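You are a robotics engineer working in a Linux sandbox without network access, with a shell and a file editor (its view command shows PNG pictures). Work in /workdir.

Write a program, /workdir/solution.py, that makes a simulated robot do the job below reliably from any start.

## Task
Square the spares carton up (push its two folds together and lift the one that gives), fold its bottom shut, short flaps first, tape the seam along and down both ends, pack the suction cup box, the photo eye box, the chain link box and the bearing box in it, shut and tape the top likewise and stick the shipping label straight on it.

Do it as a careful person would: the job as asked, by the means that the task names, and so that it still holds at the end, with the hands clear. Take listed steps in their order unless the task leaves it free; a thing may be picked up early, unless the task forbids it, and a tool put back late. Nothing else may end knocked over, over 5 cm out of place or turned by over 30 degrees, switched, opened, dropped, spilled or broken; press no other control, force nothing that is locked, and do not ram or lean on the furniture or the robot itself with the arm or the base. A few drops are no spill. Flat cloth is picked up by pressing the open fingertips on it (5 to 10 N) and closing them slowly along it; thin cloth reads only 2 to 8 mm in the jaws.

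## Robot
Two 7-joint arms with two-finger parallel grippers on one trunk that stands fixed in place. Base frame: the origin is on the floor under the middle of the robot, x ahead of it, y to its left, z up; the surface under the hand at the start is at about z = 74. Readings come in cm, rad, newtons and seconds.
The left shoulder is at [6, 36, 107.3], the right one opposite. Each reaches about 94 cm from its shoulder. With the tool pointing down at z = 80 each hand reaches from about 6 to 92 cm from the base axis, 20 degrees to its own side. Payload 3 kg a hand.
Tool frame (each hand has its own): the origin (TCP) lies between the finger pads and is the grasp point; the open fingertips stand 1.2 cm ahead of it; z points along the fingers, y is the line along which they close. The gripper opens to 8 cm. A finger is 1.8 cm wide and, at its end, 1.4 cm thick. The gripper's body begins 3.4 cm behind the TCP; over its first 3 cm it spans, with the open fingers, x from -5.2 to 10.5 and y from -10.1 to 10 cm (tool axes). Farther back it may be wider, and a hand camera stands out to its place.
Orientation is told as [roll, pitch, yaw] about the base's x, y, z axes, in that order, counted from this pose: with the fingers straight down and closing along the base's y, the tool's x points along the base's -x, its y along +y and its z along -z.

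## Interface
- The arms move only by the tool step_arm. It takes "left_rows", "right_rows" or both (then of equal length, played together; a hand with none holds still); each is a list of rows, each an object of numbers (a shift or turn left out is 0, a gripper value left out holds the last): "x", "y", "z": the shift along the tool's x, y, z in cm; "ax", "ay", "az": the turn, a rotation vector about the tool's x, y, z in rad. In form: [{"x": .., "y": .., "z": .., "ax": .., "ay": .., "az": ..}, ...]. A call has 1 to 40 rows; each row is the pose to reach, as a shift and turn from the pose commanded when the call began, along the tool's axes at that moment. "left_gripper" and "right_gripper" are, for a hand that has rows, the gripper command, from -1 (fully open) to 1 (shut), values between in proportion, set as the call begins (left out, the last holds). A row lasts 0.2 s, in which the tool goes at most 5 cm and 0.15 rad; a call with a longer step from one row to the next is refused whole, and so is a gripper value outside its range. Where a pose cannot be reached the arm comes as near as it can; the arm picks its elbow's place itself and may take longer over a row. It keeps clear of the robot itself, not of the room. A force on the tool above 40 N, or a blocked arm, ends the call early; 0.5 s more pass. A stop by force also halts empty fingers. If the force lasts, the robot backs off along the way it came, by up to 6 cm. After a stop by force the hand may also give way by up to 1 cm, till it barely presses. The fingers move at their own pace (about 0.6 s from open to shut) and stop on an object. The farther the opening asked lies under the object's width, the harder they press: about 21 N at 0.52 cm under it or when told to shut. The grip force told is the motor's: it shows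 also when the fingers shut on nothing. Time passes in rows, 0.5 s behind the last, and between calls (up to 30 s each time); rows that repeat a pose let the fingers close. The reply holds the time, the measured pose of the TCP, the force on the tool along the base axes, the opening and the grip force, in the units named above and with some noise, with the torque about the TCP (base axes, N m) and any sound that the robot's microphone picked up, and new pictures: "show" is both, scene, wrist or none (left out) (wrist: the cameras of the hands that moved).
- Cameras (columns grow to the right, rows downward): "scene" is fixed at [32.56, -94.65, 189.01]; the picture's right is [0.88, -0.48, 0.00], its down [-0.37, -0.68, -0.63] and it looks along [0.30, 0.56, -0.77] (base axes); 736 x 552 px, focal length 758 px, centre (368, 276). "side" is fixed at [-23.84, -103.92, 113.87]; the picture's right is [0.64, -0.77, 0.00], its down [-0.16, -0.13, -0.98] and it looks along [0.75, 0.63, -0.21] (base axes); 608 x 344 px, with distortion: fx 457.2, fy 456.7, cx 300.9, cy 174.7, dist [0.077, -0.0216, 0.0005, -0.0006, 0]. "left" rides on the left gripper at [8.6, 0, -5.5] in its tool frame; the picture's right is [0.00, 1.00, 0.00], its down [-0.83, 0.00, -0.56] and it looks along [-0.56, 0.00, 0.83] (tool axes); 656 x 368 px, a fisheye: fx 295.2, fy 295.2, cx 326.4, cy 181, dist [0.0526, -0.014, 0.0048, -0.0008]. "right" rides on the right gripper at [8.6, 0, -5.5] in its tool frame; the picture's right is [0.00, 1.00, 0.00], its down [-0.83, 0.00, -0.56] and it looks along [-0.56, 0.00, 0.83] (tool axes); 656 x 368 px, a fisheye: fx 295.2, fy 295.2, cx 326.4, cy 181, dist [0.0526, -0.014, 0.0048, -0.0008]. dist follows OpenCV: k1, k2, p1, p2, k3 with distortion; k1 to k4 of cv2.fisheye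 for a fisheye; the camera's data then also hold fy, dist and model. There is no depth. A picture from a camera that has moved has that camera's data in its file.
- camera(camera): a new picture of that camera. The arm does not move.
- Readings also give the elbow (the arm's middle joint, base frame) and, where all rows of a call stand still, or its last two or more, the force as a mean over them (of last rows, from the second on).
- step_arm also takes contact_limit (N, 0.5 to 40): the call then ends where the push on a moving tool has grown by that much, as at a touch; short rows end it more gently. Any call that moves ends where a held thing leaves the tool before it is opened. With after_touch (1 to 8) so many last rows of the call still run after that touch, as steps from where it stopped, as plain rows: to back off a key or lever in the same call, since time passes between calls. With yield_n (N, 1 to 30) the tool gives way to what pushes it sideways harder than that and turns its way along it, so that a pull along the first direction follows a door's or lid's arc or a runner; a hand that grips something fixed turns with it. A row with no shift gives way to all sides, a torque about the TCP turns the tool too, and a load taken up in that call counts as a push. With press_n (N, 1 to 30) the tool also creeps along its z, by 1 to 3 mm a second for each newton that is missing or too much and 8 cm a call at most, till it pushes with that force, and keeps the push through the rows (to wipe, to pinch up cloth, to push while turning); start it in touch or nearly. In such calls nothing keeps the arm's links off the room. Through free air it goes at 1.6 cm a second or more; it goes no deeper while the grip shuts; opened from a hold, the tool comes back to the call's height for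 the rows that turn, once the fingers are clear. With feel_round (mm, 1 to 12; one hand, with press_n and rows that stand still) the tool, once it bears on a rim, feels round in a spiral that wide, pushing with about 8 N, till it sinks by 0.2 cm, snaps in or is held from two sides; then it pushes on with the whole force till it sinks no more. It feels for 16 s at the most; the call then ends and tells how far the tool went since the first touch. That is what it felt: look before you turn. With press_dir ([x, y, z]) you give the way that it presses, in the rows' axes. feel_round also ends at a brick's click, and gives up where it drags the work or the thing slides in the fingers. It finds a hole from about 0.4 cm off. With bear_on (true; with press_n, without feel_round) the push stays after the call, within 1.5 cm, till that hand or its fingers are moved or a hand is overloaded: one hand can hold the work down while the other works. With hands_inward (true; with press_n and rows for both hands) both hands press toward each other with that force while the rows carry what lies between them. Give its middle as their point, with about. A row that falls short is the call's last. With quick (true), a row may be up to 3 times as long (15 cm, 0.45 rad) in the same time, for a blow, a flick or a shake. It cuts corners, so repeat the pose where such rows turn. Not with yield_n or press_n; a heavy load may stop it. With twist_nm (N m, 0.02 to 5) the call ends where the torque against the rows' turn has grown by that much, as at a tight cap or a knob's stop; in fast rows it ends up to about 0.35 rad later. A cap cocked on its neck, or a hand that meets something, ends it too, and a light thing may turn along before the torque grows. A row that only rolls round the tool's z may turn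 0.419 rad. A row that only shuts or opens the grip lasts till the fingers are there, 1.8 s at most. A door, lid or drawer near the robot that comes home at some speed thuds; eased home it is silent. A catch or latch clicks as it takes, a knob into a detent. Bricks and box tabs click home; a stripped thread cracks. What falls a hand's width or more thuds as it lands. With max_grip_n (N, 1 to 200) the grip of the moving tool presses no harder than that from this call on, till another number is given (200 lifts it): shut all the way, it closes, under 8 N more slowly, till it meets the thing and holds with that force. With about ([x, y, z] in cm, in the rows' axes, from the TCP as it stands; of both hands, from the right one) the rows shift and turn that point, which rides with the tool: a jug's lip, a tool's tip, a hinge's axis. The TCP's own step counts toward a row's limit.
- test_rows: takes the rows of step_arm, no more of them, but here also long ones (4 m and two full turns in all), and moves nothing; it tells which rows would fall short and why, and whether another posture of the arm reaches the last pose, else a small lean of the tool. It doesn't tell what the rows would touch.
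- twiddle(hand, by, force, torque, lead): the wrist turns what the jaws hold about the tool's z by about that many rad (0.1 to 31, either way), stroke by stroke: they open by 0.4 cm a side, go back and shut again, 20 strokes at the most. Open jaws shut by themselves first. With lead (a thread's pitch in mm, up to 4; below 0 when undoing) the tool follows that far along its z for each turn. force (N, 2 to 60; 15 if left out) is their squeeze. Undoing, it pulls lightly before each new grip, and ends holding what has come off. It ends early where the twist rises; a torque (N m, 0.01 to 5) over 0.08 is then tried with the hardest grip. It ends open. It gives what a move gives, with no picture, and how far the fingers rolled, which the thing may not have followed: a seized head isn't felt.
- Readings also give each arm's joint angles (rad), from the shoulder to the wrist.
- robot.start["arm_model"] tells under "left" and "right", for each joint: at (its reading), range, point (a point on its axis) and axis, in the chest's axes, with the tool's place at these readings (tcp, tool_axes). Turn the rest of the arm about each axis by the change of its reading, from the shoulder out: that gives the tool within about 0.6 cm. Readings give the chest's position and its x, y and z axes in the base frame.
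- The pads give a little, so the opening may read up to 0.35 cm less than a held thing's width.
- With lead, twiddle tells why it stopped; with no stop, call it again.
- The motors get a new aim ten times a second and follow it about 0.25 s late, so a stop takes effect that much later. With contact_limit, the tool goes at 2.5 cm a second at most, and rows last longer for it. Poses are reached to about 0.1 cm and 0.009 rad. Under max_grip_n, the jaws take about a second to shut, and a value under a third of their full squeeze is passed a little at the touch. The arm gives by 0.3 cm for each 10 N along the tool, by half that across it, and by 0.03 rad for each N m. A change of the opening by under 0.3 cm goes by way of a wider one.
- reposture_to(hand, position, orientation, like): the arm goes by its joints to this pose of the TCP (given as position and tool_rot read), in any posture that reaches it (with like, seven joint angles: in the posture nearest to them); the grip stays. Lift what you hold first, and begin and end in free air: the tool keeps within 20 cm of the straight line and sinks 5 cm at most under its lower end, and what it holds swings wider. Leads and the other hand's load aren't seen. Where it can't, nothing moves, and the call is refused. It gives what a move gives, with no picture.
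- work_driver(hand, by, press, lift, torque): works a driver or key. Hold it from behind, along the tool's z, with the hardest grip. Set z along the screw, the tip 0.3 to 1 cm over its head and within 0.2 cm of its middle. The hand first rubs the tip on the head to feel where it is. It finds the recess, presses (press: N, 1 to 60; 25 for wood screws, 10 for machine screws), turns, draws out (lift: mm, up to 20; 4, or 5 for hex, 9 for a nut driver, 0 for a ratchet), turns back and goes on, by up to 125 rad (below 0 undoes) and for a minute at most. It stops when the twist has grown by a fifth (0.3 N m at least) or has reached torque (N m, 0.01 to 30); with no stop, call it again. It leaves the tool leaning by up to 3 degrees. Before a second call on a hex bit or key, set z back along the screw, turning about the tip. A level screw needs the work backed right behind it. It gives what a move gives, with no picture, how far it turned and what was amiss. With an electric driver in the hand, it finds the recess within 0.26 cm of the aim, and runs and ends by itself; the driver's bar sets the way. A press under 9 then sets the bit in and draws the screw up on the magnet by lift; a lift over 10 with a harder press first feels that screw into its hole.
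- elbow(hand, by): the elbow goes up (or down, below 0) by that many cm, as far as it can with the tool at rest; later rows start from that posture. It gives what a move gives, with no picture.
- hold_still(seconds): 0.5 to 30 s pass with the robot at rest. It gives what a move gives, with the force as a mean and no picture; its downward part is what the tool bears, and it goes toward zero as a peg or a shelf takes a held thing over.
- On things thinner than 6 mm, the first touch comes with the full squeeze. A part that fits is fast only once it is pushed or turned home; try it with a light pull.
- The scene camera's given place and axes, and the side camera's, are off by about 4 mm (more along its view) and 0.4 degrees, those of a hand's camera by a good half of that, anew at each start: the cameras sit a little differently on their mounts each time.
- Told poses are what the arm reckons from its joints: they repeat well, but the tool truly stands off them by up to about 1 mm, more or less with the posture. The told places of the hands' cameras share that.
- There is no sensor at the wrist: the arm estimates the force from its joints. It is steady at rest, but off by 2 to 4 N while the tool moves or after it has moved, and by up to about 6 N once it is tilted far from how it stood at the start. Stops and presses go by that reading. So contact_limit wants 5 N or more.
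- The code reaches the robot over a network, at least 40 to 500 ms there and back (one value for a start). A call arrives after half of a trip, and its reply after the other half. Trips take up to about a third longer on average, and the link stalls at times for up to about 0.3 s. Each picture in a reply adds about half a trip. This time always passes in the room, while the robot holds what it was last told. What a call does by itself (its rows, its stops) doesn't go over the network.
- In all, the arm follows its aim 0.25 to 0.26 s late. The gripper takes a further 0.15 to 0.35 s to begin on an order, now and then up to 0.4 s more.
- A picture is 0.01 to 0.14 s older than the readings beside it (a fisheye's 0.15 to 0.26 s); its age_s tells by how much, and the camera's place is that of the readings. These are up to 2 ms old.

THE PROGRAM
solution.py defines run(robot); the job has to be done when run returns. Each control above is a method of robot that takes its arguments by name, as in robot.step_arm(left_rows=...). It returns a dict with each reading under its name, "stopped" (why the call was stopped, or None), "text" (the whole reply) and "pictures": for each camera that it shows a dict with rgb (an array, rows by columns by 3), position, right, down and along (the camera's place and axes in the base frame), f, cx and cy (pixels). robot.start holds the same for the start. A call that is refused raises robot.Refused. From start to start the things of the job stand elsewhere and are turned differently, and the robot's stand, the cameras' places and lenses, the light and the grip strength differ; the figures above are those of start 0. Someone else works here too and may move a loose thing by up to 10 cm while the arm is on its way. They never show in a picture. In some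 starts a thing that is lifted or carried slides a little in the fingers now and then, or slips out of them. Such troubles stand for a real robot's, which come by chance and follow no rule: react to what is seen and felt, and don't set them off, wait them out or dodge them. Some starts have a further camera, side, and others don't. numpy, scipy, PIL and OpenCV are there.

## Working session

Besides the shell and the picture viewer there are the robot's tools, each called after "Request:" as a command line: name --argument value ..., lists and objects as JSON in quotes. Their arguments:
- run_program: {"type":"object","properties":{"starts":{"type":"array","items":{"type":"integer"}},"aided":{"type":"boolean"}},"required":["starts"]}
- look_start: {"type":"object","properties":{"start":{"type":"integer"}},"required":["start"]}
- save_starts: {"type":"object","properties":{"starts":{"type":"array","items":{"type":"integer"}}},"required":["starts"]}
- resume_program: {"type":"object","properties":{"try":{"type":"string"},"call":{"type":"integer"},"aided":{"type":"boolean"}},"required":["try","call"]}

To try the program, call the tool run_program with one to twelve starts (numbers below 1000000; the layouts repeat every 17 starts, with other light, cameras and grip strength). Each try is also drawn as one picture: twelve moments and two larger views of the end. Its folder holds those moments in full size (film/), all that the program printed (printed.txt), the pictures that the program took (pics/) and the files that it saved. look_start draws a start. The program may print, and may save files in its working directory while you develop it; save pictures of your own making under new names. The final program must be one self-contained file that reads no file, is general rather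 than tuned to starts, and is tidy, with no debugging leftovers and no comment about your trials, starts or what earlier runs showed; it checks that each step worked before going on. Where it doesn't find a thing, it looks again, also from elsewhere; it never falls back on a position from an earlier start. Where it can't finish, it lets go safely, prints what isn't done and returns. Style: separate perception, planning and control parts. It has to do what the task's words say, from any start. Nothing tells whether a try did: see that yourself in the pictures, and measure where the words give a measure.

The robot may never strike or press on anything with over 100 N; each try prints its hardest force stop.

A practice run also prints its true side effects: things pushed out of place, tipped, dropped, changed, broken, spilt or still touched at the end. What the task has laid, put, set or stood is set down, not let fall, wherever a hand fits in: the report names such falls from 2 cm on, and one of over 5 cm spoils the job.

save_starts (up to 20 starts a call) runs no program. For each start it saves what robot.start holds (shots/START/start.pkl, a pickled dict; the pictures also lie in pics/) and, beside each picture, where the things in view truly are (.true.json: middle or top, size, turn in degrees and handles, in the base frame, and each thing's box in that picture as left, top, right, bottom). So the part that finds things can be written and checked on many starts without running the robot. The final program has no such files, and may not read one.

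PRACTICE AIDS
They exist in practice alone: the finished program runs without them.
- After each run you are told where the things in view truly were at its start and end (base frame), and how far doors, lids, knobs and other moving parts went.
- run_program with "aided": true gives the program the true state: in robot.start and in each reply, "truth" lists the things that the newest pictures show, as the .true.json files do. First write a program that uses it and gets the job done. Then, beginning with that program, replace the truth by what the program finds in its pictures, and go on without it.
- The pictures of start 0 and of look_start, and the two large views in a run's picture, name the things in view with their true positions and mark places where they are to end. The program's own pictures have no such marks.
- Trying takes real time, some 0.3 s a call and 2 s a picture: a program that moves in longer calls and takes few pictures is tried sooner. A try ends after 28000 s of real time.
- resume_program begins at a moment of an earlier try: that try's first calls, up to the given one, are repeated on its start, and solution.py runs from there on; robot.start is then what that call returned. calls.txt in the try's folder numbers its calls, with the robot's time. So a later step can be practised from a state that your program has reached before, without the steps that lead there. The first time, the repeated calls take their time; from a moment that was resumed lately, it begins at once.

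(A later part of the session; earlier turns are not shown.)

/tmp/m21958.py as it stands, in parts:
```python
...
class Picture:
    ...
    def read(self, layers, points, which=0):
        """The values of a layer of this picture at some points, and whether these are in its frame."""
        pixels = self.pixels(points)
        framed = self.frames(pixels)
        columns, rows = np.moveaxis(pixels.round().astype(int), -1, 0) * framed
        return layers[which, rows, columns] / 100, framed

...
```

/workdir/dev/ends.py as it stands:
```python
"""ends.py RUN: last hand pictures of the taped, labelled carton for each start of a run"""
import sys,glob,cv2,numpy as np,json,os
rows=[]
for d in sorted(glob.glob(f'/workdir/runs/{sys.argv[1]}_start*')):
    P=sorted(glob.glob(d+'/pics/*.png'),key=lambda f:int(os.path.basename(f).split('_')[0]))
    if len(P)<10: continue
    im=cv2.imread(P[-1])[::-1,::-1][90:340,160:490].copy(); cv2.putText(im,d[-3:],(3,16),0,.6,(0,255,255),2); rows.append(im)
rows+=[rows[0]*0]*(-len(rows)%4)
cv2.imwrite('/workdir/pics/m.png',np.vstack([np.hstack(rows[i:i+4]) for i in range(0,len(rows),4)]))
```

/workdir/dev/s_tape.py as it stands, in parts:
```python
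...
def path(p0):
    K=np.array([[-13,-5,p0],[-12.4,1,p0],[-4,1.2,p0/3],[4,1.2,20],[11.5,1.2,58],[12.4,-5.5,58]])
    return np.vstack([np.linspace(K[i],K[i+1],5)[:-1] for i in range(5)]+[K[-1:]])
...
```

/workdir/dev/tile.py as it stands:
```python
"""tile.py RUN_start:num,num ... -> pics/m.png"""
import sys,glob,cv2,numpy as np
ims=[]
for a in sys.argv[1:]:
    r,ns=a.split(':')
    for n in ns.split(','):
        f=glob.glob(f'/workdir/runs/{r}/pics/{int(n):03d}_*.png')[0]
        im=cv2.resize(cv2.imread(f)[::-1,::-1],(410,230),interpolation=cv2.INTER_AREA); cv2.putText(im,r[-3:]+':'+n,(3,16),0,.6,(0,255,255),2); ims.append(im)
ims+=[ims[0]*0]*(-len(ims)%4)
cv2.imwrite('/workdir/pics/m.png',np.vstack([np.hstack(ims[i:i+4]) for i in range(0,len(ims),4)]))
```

Request:
run_program --starts '[136,139,140,141,142,143,145,147]'

```text
start 136: the program ran to its end; ended at 1746 s after 863 calls; force stops 0; side effects: none; picture: runs/072_start136/film.png
truly, at the start (base frame, cm): spares carton middle [76.4, -23.7, 74.2], turned -109.0 degrees; suction cup box middle [75.5, -4.4, 75.8], turned -122.0 degrees; spares carton inside top [72.2, -22.2, 81.8], turned -109.0 degrees; photo eye box middle [72.8, 9.1, 75.5], turned 73.0 degrees; chain link box middle [63.3, 9.3, 75.3], turned 4.0 degrees; bearing box middle [83.1, 18.2, 75.7], turned -81.0 degrees; shipping label middle [89.0, 1.3, 81.5], turned -103.0 degrees; spares carton back bottom flap middle [63.1, -35.0, 75.1], turned to 0.0 degrees (shut 90.0, open 0.0); spares carton right bottom flap middle [62.4, -38.4, 74.4], turned to -0.0 degrees (shut 90.0, open 0.0); spares carton back wall middle [71.5, -37.9, 75.1], turned to 178.0 degrees (shut 90.0, open 0.0); spares carton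 front bottom flap middle [68.0, -20.8, 74.2], turned to 0.0 degrees (shut 90.0, open 0.0); spares carton right wall middle [70.4, -41.2, 74.4], turned to 2.0 degrees (shut 90.0, open 0.0); spares carton left bottom flap middle [69.5, -17.6, 74.8], turned to 0.0 degrees (shut 90.0, open 0.0); spares carton left wall middle [77.5, -20.4, 74.8], turned to 2.0 degrees (shut 90.0, open 0.0); spares carton back top flap middle [79.9, -40.7, 75.1], turned to 0.0 degrees (shut 90.0, open 0.0); spares carton right top flap middle [78.4, -43.9, 74.4], turned to -0.0 degrees (shut 90.0, open 0.0)
truly, at the end (base frame, cm): spares carton middle [68.1, -25.6, 79.2], turned -80.0 degrees; suction cup box middle [63.7, -26.4, 76.1], turned -170.0 degrees; spares carton inside top [60.6, -26.9, 74.8], turned -80.0 degrees; photo eye box middle [63.2, -26.4, 79.4], turned 10.0 degrees; chain link box middle [55.4, -27.7, 75.6], turned 100.0 degrees; bearing box middle [55.9, -27.6, 78.6], turned 10.0 degrees; shipping label middle [64.1, -26.6, 84.5], turned 9.0 degrees; spares carton right top flap middle [61.8, -34.2, 83.9], turned to 89.9 degrees (shut 90.0, open 0.0); spares carton right wall middle [62.4, -38.0, 79.2], turned to 89.9 degrees (shut 90.0, open 0.0); spares carton back top flap middle [56.7, -27.6, 84.3], turned to 90.2 degrees (shut 90.0, open 0.0); spares carton front top flap middle [64.4, -26.3, 84.3], turned to 90.2 degrees (shut 90.0, open 0.0); spares carton back wall middle [53.0, -28.2, 79.2], turned to 90.1 degrees (shut 90.0, open 0.0); red tape gun middle [81.4, -65.5, 76.9], turned 33.0 degrees
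truly, parts that move: spares carton back bottom flap turns from 90 (shut) to 0 (open) degrees: 0 at the start, -10 to 90.3 on the way, 90 at the end; spares carton right bottom flap turns from 90 (shut) to 0 (open) degrees: -0 at the start, -5.1 to 121.5 on the way, 89.7 at the end; spares carton back wall turns from 90 (shut) to 0 (open) degrees: 178 at the start, 45 to 178 on the way, 90.1 at the end; spares carton front bottom flap turns from 90 (shut) to 0 (open) degrees: 0 at the start, -1.5 to 90.3 on the way, 90 at the end; spares carton right wall turns from 90 (shut) to 0 (open) degrees: 2 at the start, 2 to 135 on the way, 89.9 at the end; spares carton left bottom flap turns from 90 (shut) to 0 (open) degrees: 0 at the start, -4.7 to 119.1 on the way, 89.7 at the end; spares carton left wall turns from 90 (shut) to 0 (open) degrees: 2 at the start, 2 to 135 on the way, 89.9 at the end; spares carton back top flap turns from 90 (shut) to 0 (open) degrees: 0 at the start, -136.5 to 90.3 on the way, 90.2 at the end

start 139: the program ran to its end; ended at 1756 s after 899 calls; force stops 0; side effects: none; picture: runs/072_start139/film.png
truly, at the start (base frame, cm): spares carton middle [71.6, -32.7, 74.2], turned -95.0 degrees; suction cup box middle [59.7, -3.7, 75.8], turned -122.0 degrees; spares carton inside top [67.2, -32.3, 81.8], turned -95.0 degrees; photo eye box middle [62.1, 14.6, 75.5], turned -163.0 degrees; chain link box middle [70.0, -10.8, 75.3], turned -137.0 degrees; bearing box middle [69.0, -1.0, 75.7], turned -164.0 degrees; shipping label middle [83.6, -5.0, 81.5], turned -96.0 degrees; spares carton front bottom flap middle [62.7, -31.9, 74.2], turned to 0.0 degrees (shut 90.0, open 0.0); spares carton left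 bottom flap middle [63.4, -28.5, 74.8], turned to 0.0 degrees (shut 90.0, open 0.0); spares carton back bottom flap middle [61.5, -46.9, 75.1], turned to 0.0 degrees (shut 90.0, open 0.0); spares carton right bottom flap middle [61.6, -50.4, 74.4], turned to -0.0 degrees (shut 90.0, open 0.0); spares carton left wall middle [71.9, -29.2, 74.8], turned to 2.0 degrees (shut 90.0, open 0.0); spares carton back wall middle [70.3, -47.6, 75.1], turned to 178.0 degrees (shut 90.0, open 0.0); label feeder middle [86.2, -5.2, 77.7], turned -96.0 degrees
truly, at the end (base frame, cm): spares carton middle [71.0, -33.6, 79.2], turned -80.0 degrees; suction cup box middle [66.6, -34.2, 76.1], turned 10.0 degrees; spares carton inside top [63.4, -34.9, 74.8], turned -80.0 degrees; photo eye box middle [66.2, -34.1, 79.4], turned -170.0 degrees; chain link box middle [58.6, -35.7, 75.6], turned -81.0 degrees; bearing box middle [58.5, -35.5, 78.6], turned -81.0 degrees; shipping label middle [66.7, -34.0, 84.5], turned -171.0 degrees; spares carton right top flap middle [64.6, -42.2, 83.9], turned to 89.9 degrees (shut 90.0, open 0.0); spares carton back top flap middle [59.6, -35.6, 84.3], turned to 90.1 degrees (shut 90.0, open 0.0); spares carton right wall middle [65.3, -46.0, 79.2], turned to 89.8 degrees (shut 90.0, open 0.0); spares carton front top flap middle [67.2, -34.3, 84.3], turned to 90.2 degrees (shut 90.0, open 0.0); spares carton back wall middle [55.8, -36.2, 79.2], turned to 90.2 degrees (shut 90.0, open 0.0); spares carton left top flap middle [62.1, -27.7, 83.9], turned to 89.9 degrees (shut 90.0, open 0.0); spares carton right bottom flap middle [64.6, -42.2, 74.5], turned to 89.7 degrees (shut 90.0, open 0.0); spares carton back bottom flap middle [59.6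, -35.6, 74.2], turned to 90.0 degrees (shut 90.0, open 0.0); spares carton front bottom flap middle [67.2, -34.3, 74.2], turned to 90.0 degrees (shut 90.0, open 0.0)
truly, parts that move: spares carton front bottom flap turns from 90 (shut) to 0 (open) degrees: 0 at the start, -1.4 to 90.3 on the way, 90 at the end; spares carton left bottom flap turns from 90 (shut) to 0 (open) degrees: 0 at the start, -5.6 to 120.4 on the way, 89.7 at the end; spares carton back bottom flap turns from 90 (shut) to 0 (open) degrees: 0 at the start, -9.9 to 90.3 on the way, 90 at the end; spares carton right bottom flap turns from 90 (shut) to 0 (open) degrees: -0 at the start, -4.5 to 121 on the way, 89.7 at the end; spares carton left wall turns from 90 (shut) to 0 (open) degrees: 2 at the start, 2 to 135 on the way, 89.8 at the end; spares carton back wall turns from 90 (shut) to 0 (open) degrees: 178 at the start, 45 to 178 on the way, 90.2 at the end; spares carton right wall turns from 90 (shut) to 0 (open) degrees: 2 at the start, 2 to 135 on the way, 89.8 at the end; spares carton right top flap turns from 90 (shut) to 0 (open) degrees: -0 at the start, -5.3 to 119.5 on the way, 89.9 at the end
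Trying again: the left hand does not hold what it should

start 140: the program ran to its end; ended at 1950 s after 951 calls; force stops 0; side effects: none; picture: runs/072_start140/film.png
truly, at the start (base frame, cm): spares carton middle [65.0, -32.3, 74.2], turned -77.0 degrees; suction cup box middle [61.8, -3.1, 75.8], turned 52.0 degrees; spares carton inside top [60.7, -33.3, 81.8], turned -77.0 degrees; photo eye box middle [77.1, -10.5, 75.5], turned -20.0 degrees; chain link box middle [67.0, 15.4, 75.3], turned 35.0 degrees; bearing box middle [77.6, 1.2, 75.7], turned 12.0 degrees; shipping label middle [87.0, 3.6, 81.5], turned -92.0 degrees; spares carton left bottom flap middle [55.9, -30.8, 74.8], turned to 0.0 degrees (shut 90.0, open 0.0); spares carton front bottom flap middle [56.4, -34.3, 74.2], turned to 0.0 degrees (shut 90.0, open 0.0); spares carton left wall middle [64.2, -28.9, 74.8], turned to 2.0 degrees (shut 90.0, open 0.0); spares carton back bottom flap middle [59.8, -48.9, 75.1], turned to 0.0 degrees (shut 90.0, open 0.0); spares carton left top flap middle [72.5, -26.9, 74.8], turned to 0.0 degrees (shut 90.0, open 0.0); spares carton right bottom flap middle [61.0, -52.2, 74.4], turned to -0.0 degrees (shut 90.0, open 0.0); spares carton front top flap middle [73.7, -30.2, 74.2], turned to 0.0 degrees (shut 90.0, open 0.0); spares carton back wall middle [68.5, -46.9, 75.1], turned to 178.0 degrees (shut 90.0, open 0.0); spares carton right wall middle [69.3, -50.3, 74.4], turned to 2.0 degrees (shut 90.0, open 0.0)
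truly, at the end (base frame, cm): suction cup box middle [66.2, -34.4, 76.1], turned -170.0 degrees; spares carton inside top [63.2, -35.0, 74.8], turned -80.0 degrees; photo eye box middle [65.9, -34.4, 79.4], turned 9.0 degrees; chain link box middle [58.1, -35.8, 75.6], turned 100.0 degrees; bearing box middle [58.4, -35.7, 78.6], turned 10.0 degrees; shipping label middle [66.7, -34.0, 84.5], turned -171.0 degrees; spares carton right top flap middle [64.5, -42.2, 83.9], turned to 89.9 degrees (shut 90.0, open 0.0); spares carton back top flap middle [59.4, -35.7, 84.3], turned to 90.1 degrees (shut 90.0, open 0.0); spares carton right wall middle [65.1, -46.0, 79.2], turned to 89.8 degrees (shut 90.0, open 0.0); spares carton front top flap middle [67.0, -34.3, 84.3], turned to 90.2 degrees (shut 90.0, open 0.0); spares carton back wall middle [55.7, -36.3, 79.2], turned to 90.2 degrees (shut 90.0, open 0.0); spares carton left top flap middle [62.0, -27.7, 83.9], turned to 89.9 degrees (shut 90.0, open 0.0); spares carton right bottom flap middle [64.5, -42.2, 74.5], turned to 89.7 degrees (shut 90.0, open 0.0); spares carton back bottom flap middle [59.4, -35.7, 74.2], turned to 90.0 degrees (shut 90.0, open 0.0); spares carton front bottom flap middle [67.0, -34.3, 74.2], turned to 90.0 degrees (shut 90.0, open 0.0); red tape gun middle [80.5, -67.2, 76.9], turned 30.0 degrees
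truly, parts that move: spares carton left bottom flap turns from 90 (shut) to 0 (open) degrees: 0 at the start, -5.8 to 117.9 on the way, 89.7 at the end; spares carton front bottom flap turns from 90 (shut) to 0 (open) degrees: 0 at the start, -1.4 to 90.3 on the way, 90 at the end; spares carton left wall turns from 90 (shut) to 0 (open) degrees: 2 at the start, 2 to 135 on the way, 89.8 at the end; spares carton back bottom flap turns from 90 (shut) to 0 (open) degrees: 0 at the start, -9.6 to 90.3 on the way, 90 at the end; spares carton left top flap turns from 90 (shut) to 0 (open) degrees: 0 at the start, -5.2 to 114.2 on the way, 89.9 at the end; spares carton right bottom flap turns from 90 (shut) to 0 (open) degrees: -0 at the start, -3.9 to 121.1 on the way, 89.7 at the end; spares carton front top flap turns from 90 (shut) to 0 (open) degrees: 0 at the start, -1.3 to 90.3 on the way, 90.2 at the end; spares carton back wall turns from 90 (shut) to 0 (open) degrees: 178 at the start, 45 to 178 on the way, 90.2 at the end
Trying again: the left hand has lost what it held
Trying again: the right hand has lost what it held

start 141: the program ran to its end; ended at 2013 s after 955 calls; force stops 0; side effects: none; picture: runs/072_start141/film.png
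truly, at the start (base frame, cm): spares carton middle [68.6, -13.7, 74.2], turned -90.0 degrees; suction cup box middle [64.7, 3.9, 75.8], turned -78.0 degrees; spares carton inside top [64.1, -13.7, 81.8], turned -90.0 degrees; photo eye box middle [65.5, 29.1, 75.5], turned 75.0 degrees; chain link box middle [75.0, 4.5, 75.3], turned 11.0 degrees; bearing box middle [74.2, 21.3, 75.7], turned 172.0 degrees; shipping label middle [87.0, 3.7, 81.5], turned -68.0 degrees; spares carton back bottom flap middle [59.7, -28.7, 75.1], turned to 0.0 degrees (shut 90.0, open 0.0); spares carton right bottom flap middle [60.1, -32.2, 74.4], turned to -0.0 degrees (shut 90.0, open 0.0); spares carton back wall middle [68.6, -28.7, 75.1], turned to 178.0 degrees (shut 90.0, open 0.0); spares carton right wall middle [68.6, -32.2, 74.4], turned to 2.0 degrees (shut 90.0, open 0.0); spares carton front bottom flap middle [59.7, -13.7, 74.2], turned to 0.0 degrees (shut 90.0, open 0.0); spares carton left bottom flap middle [60.0, -10.2, 74.8], turned to 0.0 degrees (shut 90.0, open 0.0); spares carton back top flap middle [77.5, -28.6, 75.1], turned to 0.0 degrees (shut 90.0, open 0.0); spares carton right top flap middle [77.1, -32.2, 74.4], turned to -0.0 degrees (shut 90.0, open 0.0); spares carton left wall middle [68.5, -10.2, 74.8], turned to 2.0 degrees (shut 90.0, open 0.0)
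truly, at the end (base frame, cm): spares carton middle [70.7, -33.6, 79.2], turned -80.0 degrees; suction cup box middle [66.4, -34.4, 76.1], turned 10.0 degrees; spares carton inside top [63.2, -35.0, 74.8], turned -80.0 degrees; photo eye box middle [66.1, -34.4, 79.4], turned -170.0 degrees; chain link box middle [58.2, -35.8, 75.6], turned 98.0 degrees; bearing box middle [58.4, -35.7, 78.6], turned -170.0 degrees; shipping label middle [66.4, -33.9, 84.5], turned -170.0 degrees; spares carton right top flap middle [64.4, -42.2, 83.9], turned to 89.9 degrees (shut 90.0, open 0.0); spares carton back top flap middle [59.3, -35.6, 84.3], turned to 90.1 degrees (shut 90.0, open 0.0); spares carton right wall middle [65.1, -46.0, 79.2], turned to 89.8 degrees (shut 90.0, open 0.0); spares carton front top flap middle [67.0, -34.3, 84.3], turned to 90.2 degrees (shut 90.0, open 0.0); spares carton back wall middle [55.6, -36.3, 79.2], turned to 90.2 degrees (shut 90.0, open 0.0); spares carton left top flap middle [61.9, -27.7, 83.9], turned to 89.9 degrees (shut 90.0, open 0.0); spares carton right bottom flap middle [64.4, -42.2, 74.5], turned to 89.7 degrees (shut 90.0, open 0.0); spares carton back bottom flap middle [59.3, -35.6, 74.2], turned to 90.0 degrees (shut 90.0, open 0.0); spares carton front bottom flap middle [67.0, -34.3, 74.2], turned to 90.0 degrees (shut 90.0, open 0.0)
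truly, parts that move: spares carton back bottom flap turns from 90 (shut) to 0 (open) degrees: 0 at the start, -9.9 to 90.3 on the way, 90 at the end; spares carton right bottom flap turns from 90 (shut) to 0 (open) degrees: -0 at the start, -4.9 to 121.8 on the way, 89.7 at the end; spares carton back wall turns from 90 (shut) to 0 (open) degrees: 178 at the start, 45 to 178 on the way, 90.2 at the end; spares carton right wall turns from 90 (shut) to 0 (open) degrees: 2 at the start, 2 to 135 on the way, 89.8 at the end; spares carton front bottom flap turns from 90 (shut) to 0 (open) degrees: 0 at the start, -1.4 to 90.3 on the way, 90 at the end; spares carton left bottom flap turns from 90 (shut) to 0 (open) degrees: 0 at the start, -4.6 to 118.2 on the way, 89.7 at the end; spares carton back top flap turns from 90 (shut) to 0 (open) degrees: 0 at the start, -137.7 to 90.3 on the way, 90.1 at the end; spares carton right top flap turns from 90 (shut) to 0 (open) degrees: -0 at the start, -4.8 to 118.5 on the way, 89.9 at the end
Trying again: the tape gun sits badly in the fingers
Trying again: the left hand has lost what it held

start 142: the program ran to its end; ended at 2052 s after 1058 calls; force stops 0; side effects: none; picture: runs/072_start142/film.png
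truly, at the start (base frame, cm): spares carton middle [67.6, -36.3, 74.2], turned -94.0 degrees; suction cup box middle [93.6, -24.8, 75.8], turned 33.0 degrees; spares carton inside top [63.2, -36.0, 81.8], turned -94.0 degrees; photo eye box middle [66.1, -2.1, 75.5], turned 112.0 degrees; chain link box middle [74.7, -15.6, 75.3], turned -135.0 degrees; bearing box middle [64.0, -13.1, 75.7], turned -52.0 degrees; shipping label middle [85.9, -7.2, 81.5], turned -100.0 degrees; spares carton front bottom flap middle [58.7, -35.7, 74.2], turned to 0.0 degrees (shut 90.0, open 0.0); spares carton left bottom flap middle [59.4, -32.2, 74.8], turned to 0.0 degrees (shut 90.0, open 0.0); spares carton back bottom flap middle [57.8, -50.7, 75.1], turned to 0.0 degrees (shut 90.0, open 0.0); spares carton right bottom flap middle [57.9, -54.2, 74.4], turned to -0.0 degrees (shut 90.0, open 0.0); spares carton left wall middle [67.8, -32.8, 74.8], turned to 2.0 degrees (shut 90.0, open 0.0); spares carton back wall middle [66.6, -51.2, 75.1], turned to 178.0 degrees (shut 90.0, open 0.0); spares carton right wall middle [66.4, -54.8, 74.4], turned to 2.0 degrees (shut 90.0, open 0.0); spares carton left top flap middle [76.3, -33.3, 74.8], turned to 0.0 degrees (shut 90.0, open 0.0); spares carton front top flap middle [76.5, -36.9, 74.2], turned to 0.0 degrees (shut 90.0, open 0.0)
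truly, at the end (base frame, cm): spares carton middle [71.1, -33.5, 79.2], turned -80.0 degrees; suction cup box middle [66.4, -34.4, 76.1], turned -169.0 degrees; spares carton inside top [63.5, -34.9, 74.8], turned -80.0 degrees; photo eye box middle [66.3, -34.2, 79.4], turned -169.0 degrees; chain link box middle [58.4, -35.8, 75.6], turned -80.0 degrees; bearing box middle [58.7, -35.7, 78.6], turned 11.0 degrees; shipping label middle [66.9, -33.9, 84.5], turned -169.0 degrees; spares carton right top flap middle [64.8, -42.2, 83.9], turned to 89.9 degrees (shut 90.0, open 0.0); spares carton back top flap middle [59.7, -35.7, 84.3], turned to 90.1 degrees (shut 90.0, open 0.0); spares carton right wall middle [65.5, -46.0, 79.2], turned to 89.8 degrees (shut 90.0, open 0.0); spares carton front top flap middle [67.3, -34.2, 84.3], turned to 90.2 degrees (shut 90.0, open 0.0); spares carton back wall middle [56.0, -36.4, 79.2], turned to 90.2 degrees (shut 90.0, open 0.0); spares carton left top flap middle [62.2, -27.7, 83.9], turned to 89.9 degrees (shut 90.0, open 0.0); spares carton back bottom flap middle [59.7, -35.7, 74.2], turned to 90.0 degrees (shut 90.0, open 0.0); red tape gun middle [74.9, -70.1, 76.9], turned 17.0 degrees; spares carton front bottom flap middle [67.3, -34.2, 74.2], turned to 90.0 degrees (shut 90.0, open 0.0)
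truly, parts that move: spares carton front bottom flap turns from 90 (shut) to 0 (open) degrees: 0 at the start, -1.3 to 90.3 on the way, 90 at the end; spares carton left bottom flap turns from 90 (shut) to 0 (open) degrees: 0 at the start, -4.4 to 118.9 on the way, 89.7 at the end; spares carton back bottom flap turns from 90 (shut) to 0 (open) degrees: 0 at the start, -10.5 to 90.3 on the way, 90 at the end; spares carton right bottom flap turns from 90 (shut) to 0 (open) degrees: -0 at the start, -5.2 to 121 on the way, 89.7 at the end; spares carton left wall turns from 90 (shut) to 0 (open) degrees: 2 at the start, 2 to 135 on the way, 89.8 at the end; spares carton back wall turns from 90 (shut) to 0 (open) degrees: 178 at the start, 45 to 178 on the way, 90.2 at the end; spares carton right wall turns from 90 (shut) to 0 (open) degrees: 2 at the start, 2 to 135 on the way, 89.8 at the end; spares carton left top flap turns from 90 (shut) to 0 (open) degrees: 0 at the start, -5 to 114.2 on the way, 89.9 at the end

start 143: the program ran to its end; ended at 2018 s after 927 calls; force stops 0; side effects: none; picture: runs/072_start143/film.png
truly, at the start (base frame, cm): spares carton middle [72.5, -34.5, 74.2], turned -90.0 degrees; suction cup box middle [75.5, -6.7, 75.8], turned -112.0 degrees; spares carton inside top [68.0, -34.5, 81.8], turned -90.0 degrees; photo eye box middle [80.5, 4.3, 75.5], turned -114.0 degrees; chain link box middle [73.2, -16.8, 75.3], turned -27.0 degrees; bearing box middle [88.1, -19.8, 75.7], turned 85.0 degrees; shipping label middle [86.5, -9.0, 81.5], turned -90.0 degrees; spares carton back bottom flap middle [63.6, -49.5, 75.1], turned to 0.0 degrees (shut 90.0, open 0.0); spares carton right bottom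 flap middle [64.0, -53.0, 74.4], turned to -0.0 degrees (shut 90.0, open 0.0); spares carton front bottom flap middle [63.6, -34.5, 74.2], turned to 0.0 degrees (shut 90.0, open 0.0); spares carton left bottom flap middle [64.0, -31.0, 74.8], turned to 0.0 degrees (shut 90.0, open 0.0); spares carton back wall middle [72.5, -49.5, 75.1], turned to 178.0 degrees (shut 90.0, open 0.0); spares carton right wall middle [72.5, -53.0, 74.4], turned to 2.0 degrees (shut 90.0, open 0.0); spares carton left wall middle [72.5, -31.0, 74.8], turned to 2.0 degrees (shut 90.0, open 0.0); label feeder middle [89.1, -9.0, 77.7], turned -90.0 degrees
truly, at the end (base frame, cm): spares carton middle [70.8, -33.7, 79.2], turned -80.0 degrees; suction cup box middle [66.3, -34.5, 76.1], turned 10.0 degrees; spares carton inside top [63.2, -35.0, 74.8], turned -80.0 degrees; photo eye box middle [65.9, -34.5, 79.4], turned 10.0 degrees; chain link box middle [58.1, -35.9, 75.6], turned 100.0 degrees; bearing box middle [58.4, -35.8, 78.6], turned -171.0 degrees; shipping label middle [66.6, -34.0, 84.5], turned -169.0 degrees; spares carton right top flap middle [64.5, -42.3, 83.9], turned to 89.9 degrees (shut 90.0, open 0.0); spares carton back top flap middle [59.4, -35.7, 84.3], turned to 90.1 degrees (shut 90.0, open 0.0); spares carton right wall middle [65.1, -46.0, 79.2], turned to 89.8 degrees (shut 90.0, open 0.0); spares carton front top flap middle [67.0, -34.3, 84.3], turned to 90.2 degrees (shut 90.0, open 0.0); spares carton back wall middle [55.7, -36.3, 79.2], turned to 90.2 degrees (shut 90.0, open 0.0); spares carton left top flap middle [62.0, -27.7, 83.9], turned to 89.9 degrees (shut 90.0, open 0.0); spares carton right bottom flap middle [64.5, -42.3, 74.5],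 turned to 89.7 degrees (shut 90.0, open 0.0); spares carton back bottom flap middle [59.4, -35.7, 74.2], turned to 90.0 degrees (shut 90.0, open 0.0); spares carton front bottom flap middle [67.0, -34.3, 74.2], turned to 90.0 degrees (shut 90.0, open 0.0)
truly, parts that move: spares carton back bottom flap turns from 90 (shut) to 0 (open) degrees: 0 at the start, -9.8 to 90.3 on the way, 90 at the end; spares carton right bottom flap turns from 90 (shut) to 0 (open) degrees: -0 at the start, -4.8 to 119.4 on the way, 89.7 at the end; spares carton front bottom flap turns from 90 (shut) to 0 (open) degrees: 0 at the start, -1.4 to 90.3 on the way, 90 at the end; spares carton left bottom flap turns from 90 (shut) to 0 (open) degrees: 0 at the start, -4.9 to 119.2 on the way, 89.7 at the end; spares carton back wall turns from 90 (shut) to 0 (open) degrees: 178 at the start, 45 to 178 on the way, 90.2 at the end; spares carton right wall turns from 90 (shut) to 0 (open) degrees: 2 at the start, 2 to 135 on the way, 89.8 at the end; spares carton left wall turns from 90 (shut) to 0 (open) degrees: 2 at the start, 2 to 135 on the way, 89.8 at the end; spares carton right top flap turns from 90 (shut) to 0 (open) degrees: -0 at the start, -5 to 117.4 on the way, 89.9 at the end

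start 145: the program ran to its end; ended at 1986 s after 885 calls; force stops 0; side effects: none; picture: runs/072_start145/film.png
truly, at the start (base frame, cm): spares carton middle [67.6, -17.3, 74.2], turned -64.0 degrees; suction cup box middle [68.4, 23.1, 75.8], turned 84.0 degrees; spares carton inside top [63.6, -19.3, 81.8], turned -64.0 degrees; photo eye box middle [61.5, 21.6, 75.5], turned 85.0 degrees; chain link box middle [71.0, 8.3, 75.3], turned 150.0 degrees; bearing box middle [77.5, 23.3, 75.7], turned 38.0 degrees; shipping label middle [89.0, 14.4, 81.5], turned -87.0 degrees; spares carton front bottom flap middle [59.6, -21.2, 74.2], turned to 0.0 degrees (shut 90.0, open 0.0); spares carton left bottom flap middle [58.4, -17.9, 74.8], turned to 0.0 degrees (shut 90.0, open 0.0); spares carton back bottom flap middle [66.2, -34.7, 75.1], turned to 0.0 degrees (shut 90.0, open 0.0); spares carton right bottom flap middle [68.1, -37.6, 74.4], turned to -0.0 degrees (shut 90.0, open 0.0); spares carton left wall middle [66.1, -14.1, 74.8], turned to 2.0 degrees (shut 90.0, open 0.0); spares carton back wall middle [74.2, -30.8, 75.1], turned to 178.0 degrees (shut 90.0, open 0.0); spares carton right wall middle [75.8, -33.9, 74.4], turned to 2.0 degrees (shut 90.0, open 0.0); spares carton left top flap middle [73.7, -10.4, 74.8], turned to 0.0 degrees (shut 90.0, open 0.0); spares carton front top flap middle [75.6, -13.4, 74.2], turned to 0.0 degrees (shut 90.0, open 0.0)
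truly, at the end (base frame, cm): spares carton middle [71.1, -33.6, 79.2], turned -80.0 degrees; suction cup box middle [66.7, -34.4, 76.1], turned -170.0 degrees; spares carton inside top [63.5, -35.0, 74.8], turned -80.0 degrees; photo eye box middle [66.4, -34.3, 79.4], turned -169.0 degrees; chain link box middle [58.6, -35.9, 75.6], turned -80.0 degrees; bearing box middle [58.8, -35.9, 78.6], turned 100.0 degrees; shipping label middle [66.8, -33.8, 84.5], turned -170.0 degrees; spares carton right top flap middle [64.8, -42.2, 83.9], turned to 89.9 degrees (shut 90.0, open 0.0); spares carton back top flap middle [59.7, -35.6, 84.3], turned to 90.1 degrees (shut 90.0, open 0.0); spares carton right wall middle [65.4, -46.0, 79.2], turned to 89.9 degrees (shut 90.0, open 0.0); spares carton front top flap middle [67.3, -34.3, 84.3], turned to 90.2 degrees (shut 90.0, open 0.0); spares carton back wall middle [55.9, -36.3, 79.2], turned to 90.1 degrees (shut 90.0, open 0.0); spares carton left top flap middle [62.2, -27.7, 83.9], turned to 89.9 degrees (shut 90.0, open 0.0); spares carton right bottom flap middle [64.8, -42.2, 74.5], turned to 89.7 degrees (shut 90.0, open 0.0); spares carton back bottom flap middle [59.7, -35.6, 74.2], turned to 90.0 degrees (shut 90.0, open 0.0); spares carton front bottom flap middle [67.3, -34.3, 74.2], turned to 90.0 degrees (shut 90.0, open 0.0)
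truly, parts that move: spares carton front bottom flap turns from 90 (shut) to 0 (open) degrees: 0 at the start, -1.4 to 90.3 on the way, 90 at the end; spares carton left bottom flap turns from 90 (shut) to 0 (open) degrees: 0 at the start, -4.4 to 118.8 on the way, 89.7 at the end; spares carton back bottom flap turns from 90 (shut) to 0 (open) degrees: 0 at the start, -9.5 to 90.3 on the way, 90 at the end; spares carton right bottom flap turns from 90 (shut) to 0 (open) degrees: -0 at the start, -5.2 to 121.7 on the way, 89.7 at the end; spares carton left wall turns from 90 (shut) to 0 (open) degrees: 2 at the start, 2 to 135 on the way, 89.9 at the end; spares carton back wall turns from 90 (shut) to 0 (open) degrees: 178 at the start, 45 to 178 on the way, 90.1 at the end; spares carton right wall turns from 90 (shut) to 0 (open) degrees: 2 at the start, 2 to 135 on the way, 89.9 at the end; spares carton left top flap turns from 90 (shut) to 0 (open) degrees: 0 at the start, -4.9 to 114.2 on the way, 89.9 at the end
Trying again: the left hand does not hold what it should

start 147: the program ran to its end; ended at 1789 s after 869 calls; force stops 0; side effects: none; picture: runs/072_start147/film.png
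truly, at the start (base frame, cm): spares carton middle [65.8, -13.3, 74.2], turned -81.0 degrees; suction cup box middle [63.2, 10.0, 75.8], turned 8.0 degrees; spares carton inside top [61.4, -14.0, 81.8], turned -81.0 degrees; photo eye box middle [76.2, 8.7, 75.5], turned 68.0 degrees; chain link box middle [61.4, 20.9, 75.3], turned 42.0 degrees; bearing box middle [90.1, -10.8, 75.7], turned 54.0 degrees; shipping label middle [88.7, 12.9, 81.5], turned -115.0 degrees; spares carton front bottom flap middle [57.0, -14.6, 74.2], turned to 0.0 degrees (shut 90.0, open 0.0); spares carton left bottom flap middle [56.9, -11.1, 74.8], turned to 0.0 degrees (shut 90.0, open 0.0); spares carton back bottom flap middle [59.4, -29.5, 75.1], turned to 0.0 degrees (shut 90.0, open 0.0); spares carton right bottom flap middle [60.3, -32.9, 74.4], turned to -0.0 degrees (shut 90.0, open 0.0); spares carton left wall middle [65.2, -9.8, 74.8], turned to 2.0 degrees (shut 90.0, open 0.0); spares carton back wall middle [68.1, -28.1, 75.1], turned to 178.0 degrees (shut 90.0, open 0.0); spares carton right wall middle [68.7, -31.5, 74.4], turned to 2.0 degrees (shut 90.0, open 0.0); spares carton left top flap middle [73.6, -8.5, 74.8], turned to 0.0 degrees (shut 90.0, open 0.0); spares carton front top flap middle [74.6, -11.9, 74.2], turned to 0.0 degrees (shut 90.0, open 0.0)
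truly, at the end (base frame, cm): spares carton middle [70.9, -33.5, 79.2], turned -80.0 degrees; suction cup box middle [66.5, -34.1, 76.1], turned 10.0 degrees; spares carton inside top [63.4, -34.9, 74.8], turned -80.0 degrees; photo eye box middle [66.3, -34.3, 79.4], turned -170.0 degrees; chain link box middle [58.6, -35.7, 75.8], turned 101.0 degrees; bearing box middle [59.1, -35.7, 78.8], turned -170.0 degrees; shipping label middle [66.7, -33.9, 84.5], turned -170.0 degrees; spares carton right top flap middle [64.7, -42.2, 83.9], turned to 89.9 degrees (shut 90.0, open 0.0); spares carton back top flap middle [59.6, -35.6, 84.3], turned to 90.2 degrees (shut 90.0, open 0.0); spares carton right wall middle [65.3, -45.9, 79.2], turned to 89.8 degrees (shut 90.0, open 0.0); spares carton front top flap middle [67.2, -34.2, 84.3], turned to 90.2 degrees (shut 90.0, open 0.0); spares carton back wall middle [55.8, -36.3, 79.2], turned to 90.2 degrees (shut 90.0, open 0.0); spares carton left top flap middle [62.0, -27.7, 83.9], turned to 89.9 degrees (shut 90.0, open 0.0); spares carton right bottom flap middle [64.7, -42.2, 74.5], turned to 89.7 degrees (shut 90.0, open 0.0); spares carton back bottom flap middle [59.6, -35.6, 74.2], turned to 90.0 degrees (shut 90.0, open 0.0); spares carton front bottom flap middle [67.2, -34.2, 74.2], turned to 90.0 degrees (shut 90.0, open 0.0)
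truly, parts that move: spares carton front bottom flap turns from 90 (shut) to 0 (open) degrees: 0 at the start, -1.1 to 90.3 on the way, 90 at the end; spares carton left bottom flap turns from 90 (shut) to 0 (open) degrees: 0 at the start, -5 to 117.5 on the way, 89.7 at the end; spares carton back bottom flap turns from 90 (shut) to 0 (open) degrees: 0 at the start, -10.1 to 90.3 on the way, 90 at the end; spares carton right bottom flap turns from 90 (shut) to 0 (open) degrees: -0 at the start, -5.1 to 121.2 on the way, 89.7 at the end; spares carton left wall turns from 90 (shut) to 0 (open) degrees: 2 at the start, 2 to 135 on the way, 89.8 at the end; spares carton back wall turns from 90 (shut) to 0 (open) degrees: 178 at the start, 45 to 178 on the way, 90.2 at the end; spares carton right wall turns from 90 (shut) to 0 (open) degrees: 2 at the start, 2 to 135 on the way, 89.8 at the end; spares carton left top flap turns from 90 (shut) to 0 (open) degrees: 0 at the start, -5 to 116.6 on the way, 89.9 at the end
```

```bash
cd /workdir; cat > dev/tapeends.py <<'E'
"""both ends of the carton after the top taping, for every start of these runs"""
import sys,glob,cv2,numpy as np,os
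ims=[]
for d in sorted(x for r in sys.argv[1:] for x in glob.glob(f'/workdir/runs/{r}_start*')):
    P=sorted(glob.glob(d+'/pics/*.png'),key=lambda f:int(os.path.basename(f).split('_')[0]))
    n=[int(os.path.basename(f).split('_')[0]) for f in P]
    pairs=[i for i in range(len(P)-1) if n[i+1]==n[i]+1 and 'left' in P[i] and 'right' in P[i+1]]
    i=pairs[-1]
    for f in P[i:i+2]:
        im=cv2.imread(f)[70:290,228:428].copy(); im=np.clip(im*(110/im.mean()),0,255).astype(np.uint8); cv2.putText(im,d[-3:]+f.split('_')[-1][0],(3,16),0,.55,(0,255,255),2); ims.append(im)
ims+=[ims[0]*0]*(-len(ims)%8)
cv2.imwrite('/workdir/pics/m.png',np.vstack([np.hstack(ims[i:i+8]) for i in range(0,len(ims),8)]))
E
python3 dev/ends.py 072; cp pics/m.png pics/m2.png; python3 dev/tapeends.py 071 072
```

```text
(no output)
```

View /workdir/pics/m.png

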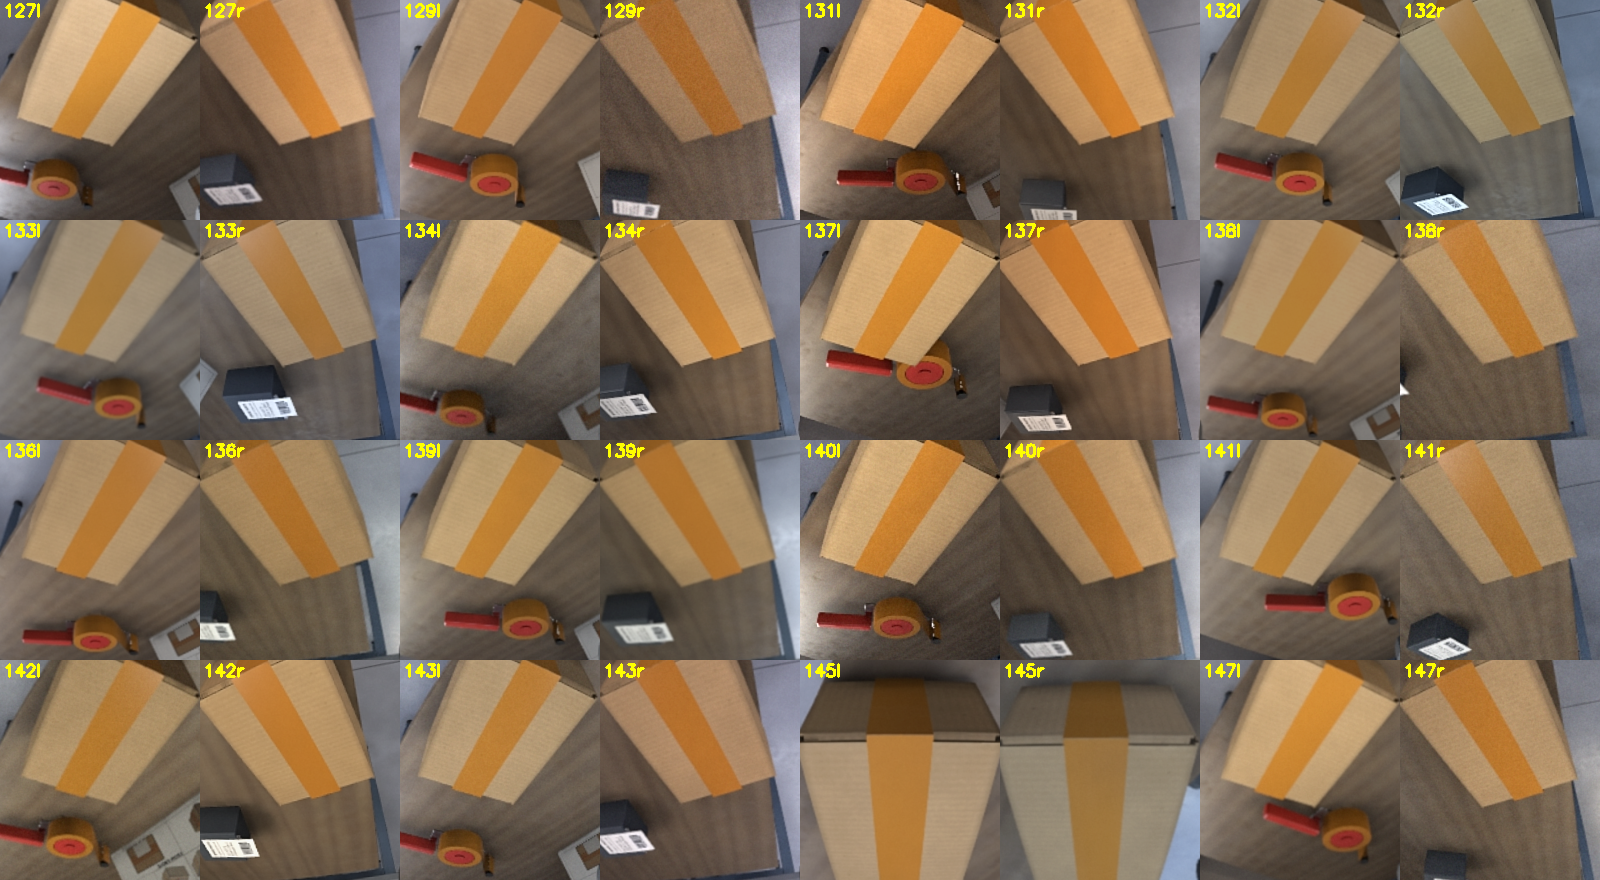

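View /workdir/pics/m2.png

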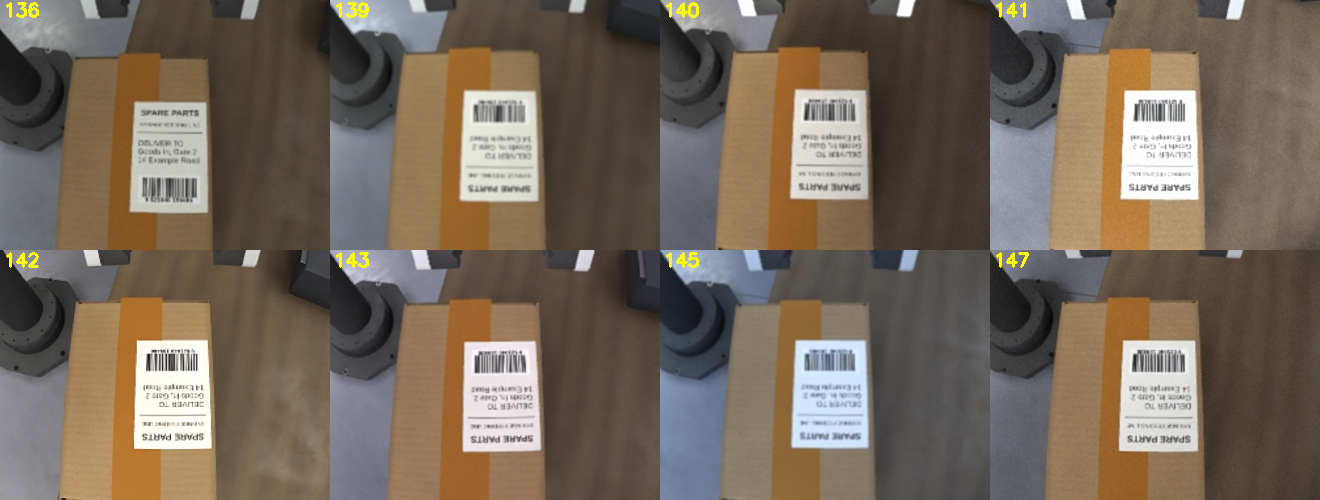

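```bash
cd /workdir && python3 - <<'E'
s=open('dev/tapeends.py').read()
s=s.replace("im=cv2.imread(f)[70:290,228:428].copy();","x=(300 if 'left' in f else 220) if d[-3:]!='145' else 260; im=cv2.resize(cv2.imread(f)[20:150,x:x+135],(200,193),interpolation=cv2.INTER_CUBIC);")
open('dev/tapeends.py','w').write(s)
E
python3 dev/tapeends.py 071 072; for s in 139 140 141 145; do echo == $s; ls runs/072_start$s/pics/*.png | xargs -n1 basename | sort -n | sed 's/_left.png/L/;s/_right.png/R/;s/_scene.png/S/;s/_side.png/D/' | tr '\n' ' '; echo; done
```

```text
== 139
000L 000R 000S 000D 006L 011L 017L 022R 025R 030R 038R 044L 063L 068L 086L 092L 109L 121L 138L 143R 153L 154R 160L 161R 178L 179R 185R 200L 201R 212L 213R 232L 233R 242L 243R 256L 257R 267L 268R 289L 290R 295L 296R 307L 308R 313R 319R 341L 347L 425L 426R 431R 436R 444L 445R 462L 463R 471L 472R 489L 490R 497L 498R 514L 515R 523L 537R 539L 547L 554L 567R 569L 577L 585L 599R 601L 609L 616L 630L 637R 643L 647L 653R 656R 662L 675R 677L 685L 695L 696R 708L 709R 718L 719R 739L 740R 745L 746R 756L 757R 763R 768R 789L 795L 873L 874R 879R 884R 891L 892R 902L 903R 906L 913L 928R 942R 960R 
== 140
000L 000R 000S 000D 008L 013L 020L 025R 028R 034R 041R 047L 066L 071L 087L 093L 111L 117L 137L 143R 155L 156R 162L 163R 180L 181R 187R 203L 204R 215L 216R 235L 236R 245L 246R 259L 260R 270L 271R 292L 293R 298L 299R 310L 311R 316R 322R 344L 350L 427L 428R 434R 438R 442R 446R 460R 464R 470L 471R 484R 488R 494L 495R 500R 504R 527L 528R 533R 537R 545L 546R 562L 563R 572L 573R 589L 590R 598L 599R 614L 615R 622L 636R 638L 646L 653L 666R 668L 676L 684L 698R 700L 708L 715L 727R 729L 738L 747L 748R 760L 761R 771L 772R 791L 792R 797L 798R 809L 810R 815R 820R 841L 847L 928L 929R 935R 939R 945L 946R 956L 957R 960L 967L 983R 996R 1014R 
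== 141
000L 000R 000S 000D 007L 012L 019L 024R 028R 033R 041R 048L 067L 073L 092L 100R 111L 112R 118L 119R 137L 138R 144R 161L 162R 173L 174R 193L 194R 203L 204R 217L 218R 228L 229R 250L 251R 257L 258R 269L 270R 275R 281R 304L 311L 333L 334R 339R 343R 348R 353R 376L 382L 461L 462R 468R 472R 479L 480R 497L 498R 506L 507R 524L 525R 532L 533R 549L 550R 557L 570R 572L 580L 589L 603R 605L 613L 622L 638L 645R 651L 655L 662R 665R 671L 686L 693L 707R 709L 717L 724L 737R 739L 747L 756L 757R 770L 771R 780L 781R 801L 802R 807L 808R 818L 819R 824R 829R 851L 857L 935L 936R 941R 945R 951L 952R 962L 963R 966L 974L 989R 1002R 1021R 
== 145
000L 000R 000S 000D 007L 012L 019L 024R 028R 033R 040R 047L 066L 072L 091L 099R 113L 114R 120R 130L 131R 137L 138R 156L 157R 162R 178L 179R 190L 191R 210L 211R 220L 221R 234L 235R 245L 246R 267L 268R 274L 275R 286L 287R 292R 297R 321L 327L 410L 411R 416R 420R 428L 429R 446L 447R 455L 456R 473L 474R 481L 482R 498L 499R 507L 521R 523L 531L 540L 556L 563R 569L 573L 580R 583R 588L 601R 603L 612L 620L 633R 635L 644L 650L 662R 664L 673L 682L 683R 695L 696R 705L 706R 726L 727R 732L 733R 744L 745R 750R 755R 778L 784L 864L 865R 870R 874R 880L 881R 891L 893R 896L 902L 917R 930R 949R 
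```

View /workdir/pics/m.png

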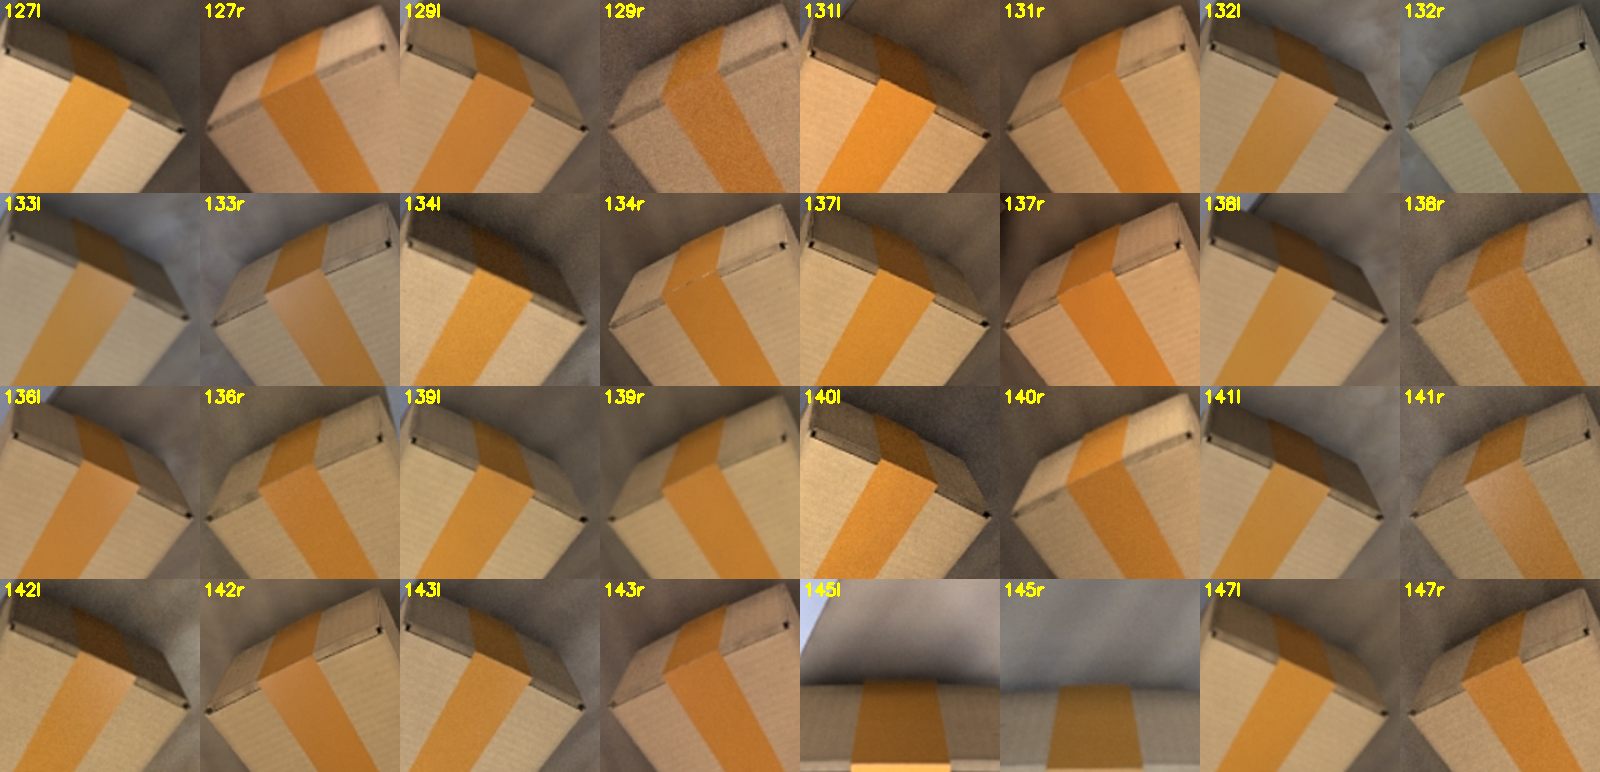

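```bash
cd /workdir && python3 dev/tile.py 072_start140:117,137,427,434,442,460,484,533 072_start141:311,622,638,651 && cp pics/m.png pics/m2.png && python3 - <<'E'
import glob,cv2,numpy as np,os
ims=[]
for d in sorted(glob.glob('runs/07[12]_start*')):
    P=sorted(glob.glob(d+'/pics/*.png'),key=lambda f:int(os.path.basename(f).split('_')[0]))
    n=[int(os.path.basename(f).split('_')[0]) for f in P]
    i=[i for i in range(len(n)-1) if n[i+1]-n[i]>60][0]+2
    im=cv2.imread(P[i])[15:235,215:415].copy(); im=np.clip(im*(110/im.mean()),0,255).astype(np.uint8); cv2.putText(im,d[-3:],(3,16),0,.55,(0,255,255),2); ims.append(im)
cv2.imwrite('/workdir/pics/m.png',np.vstack([np.hstack(ims[i:i+8]) for i in range(0,len(ims),8)]))
E
```

```text
(no output)
```

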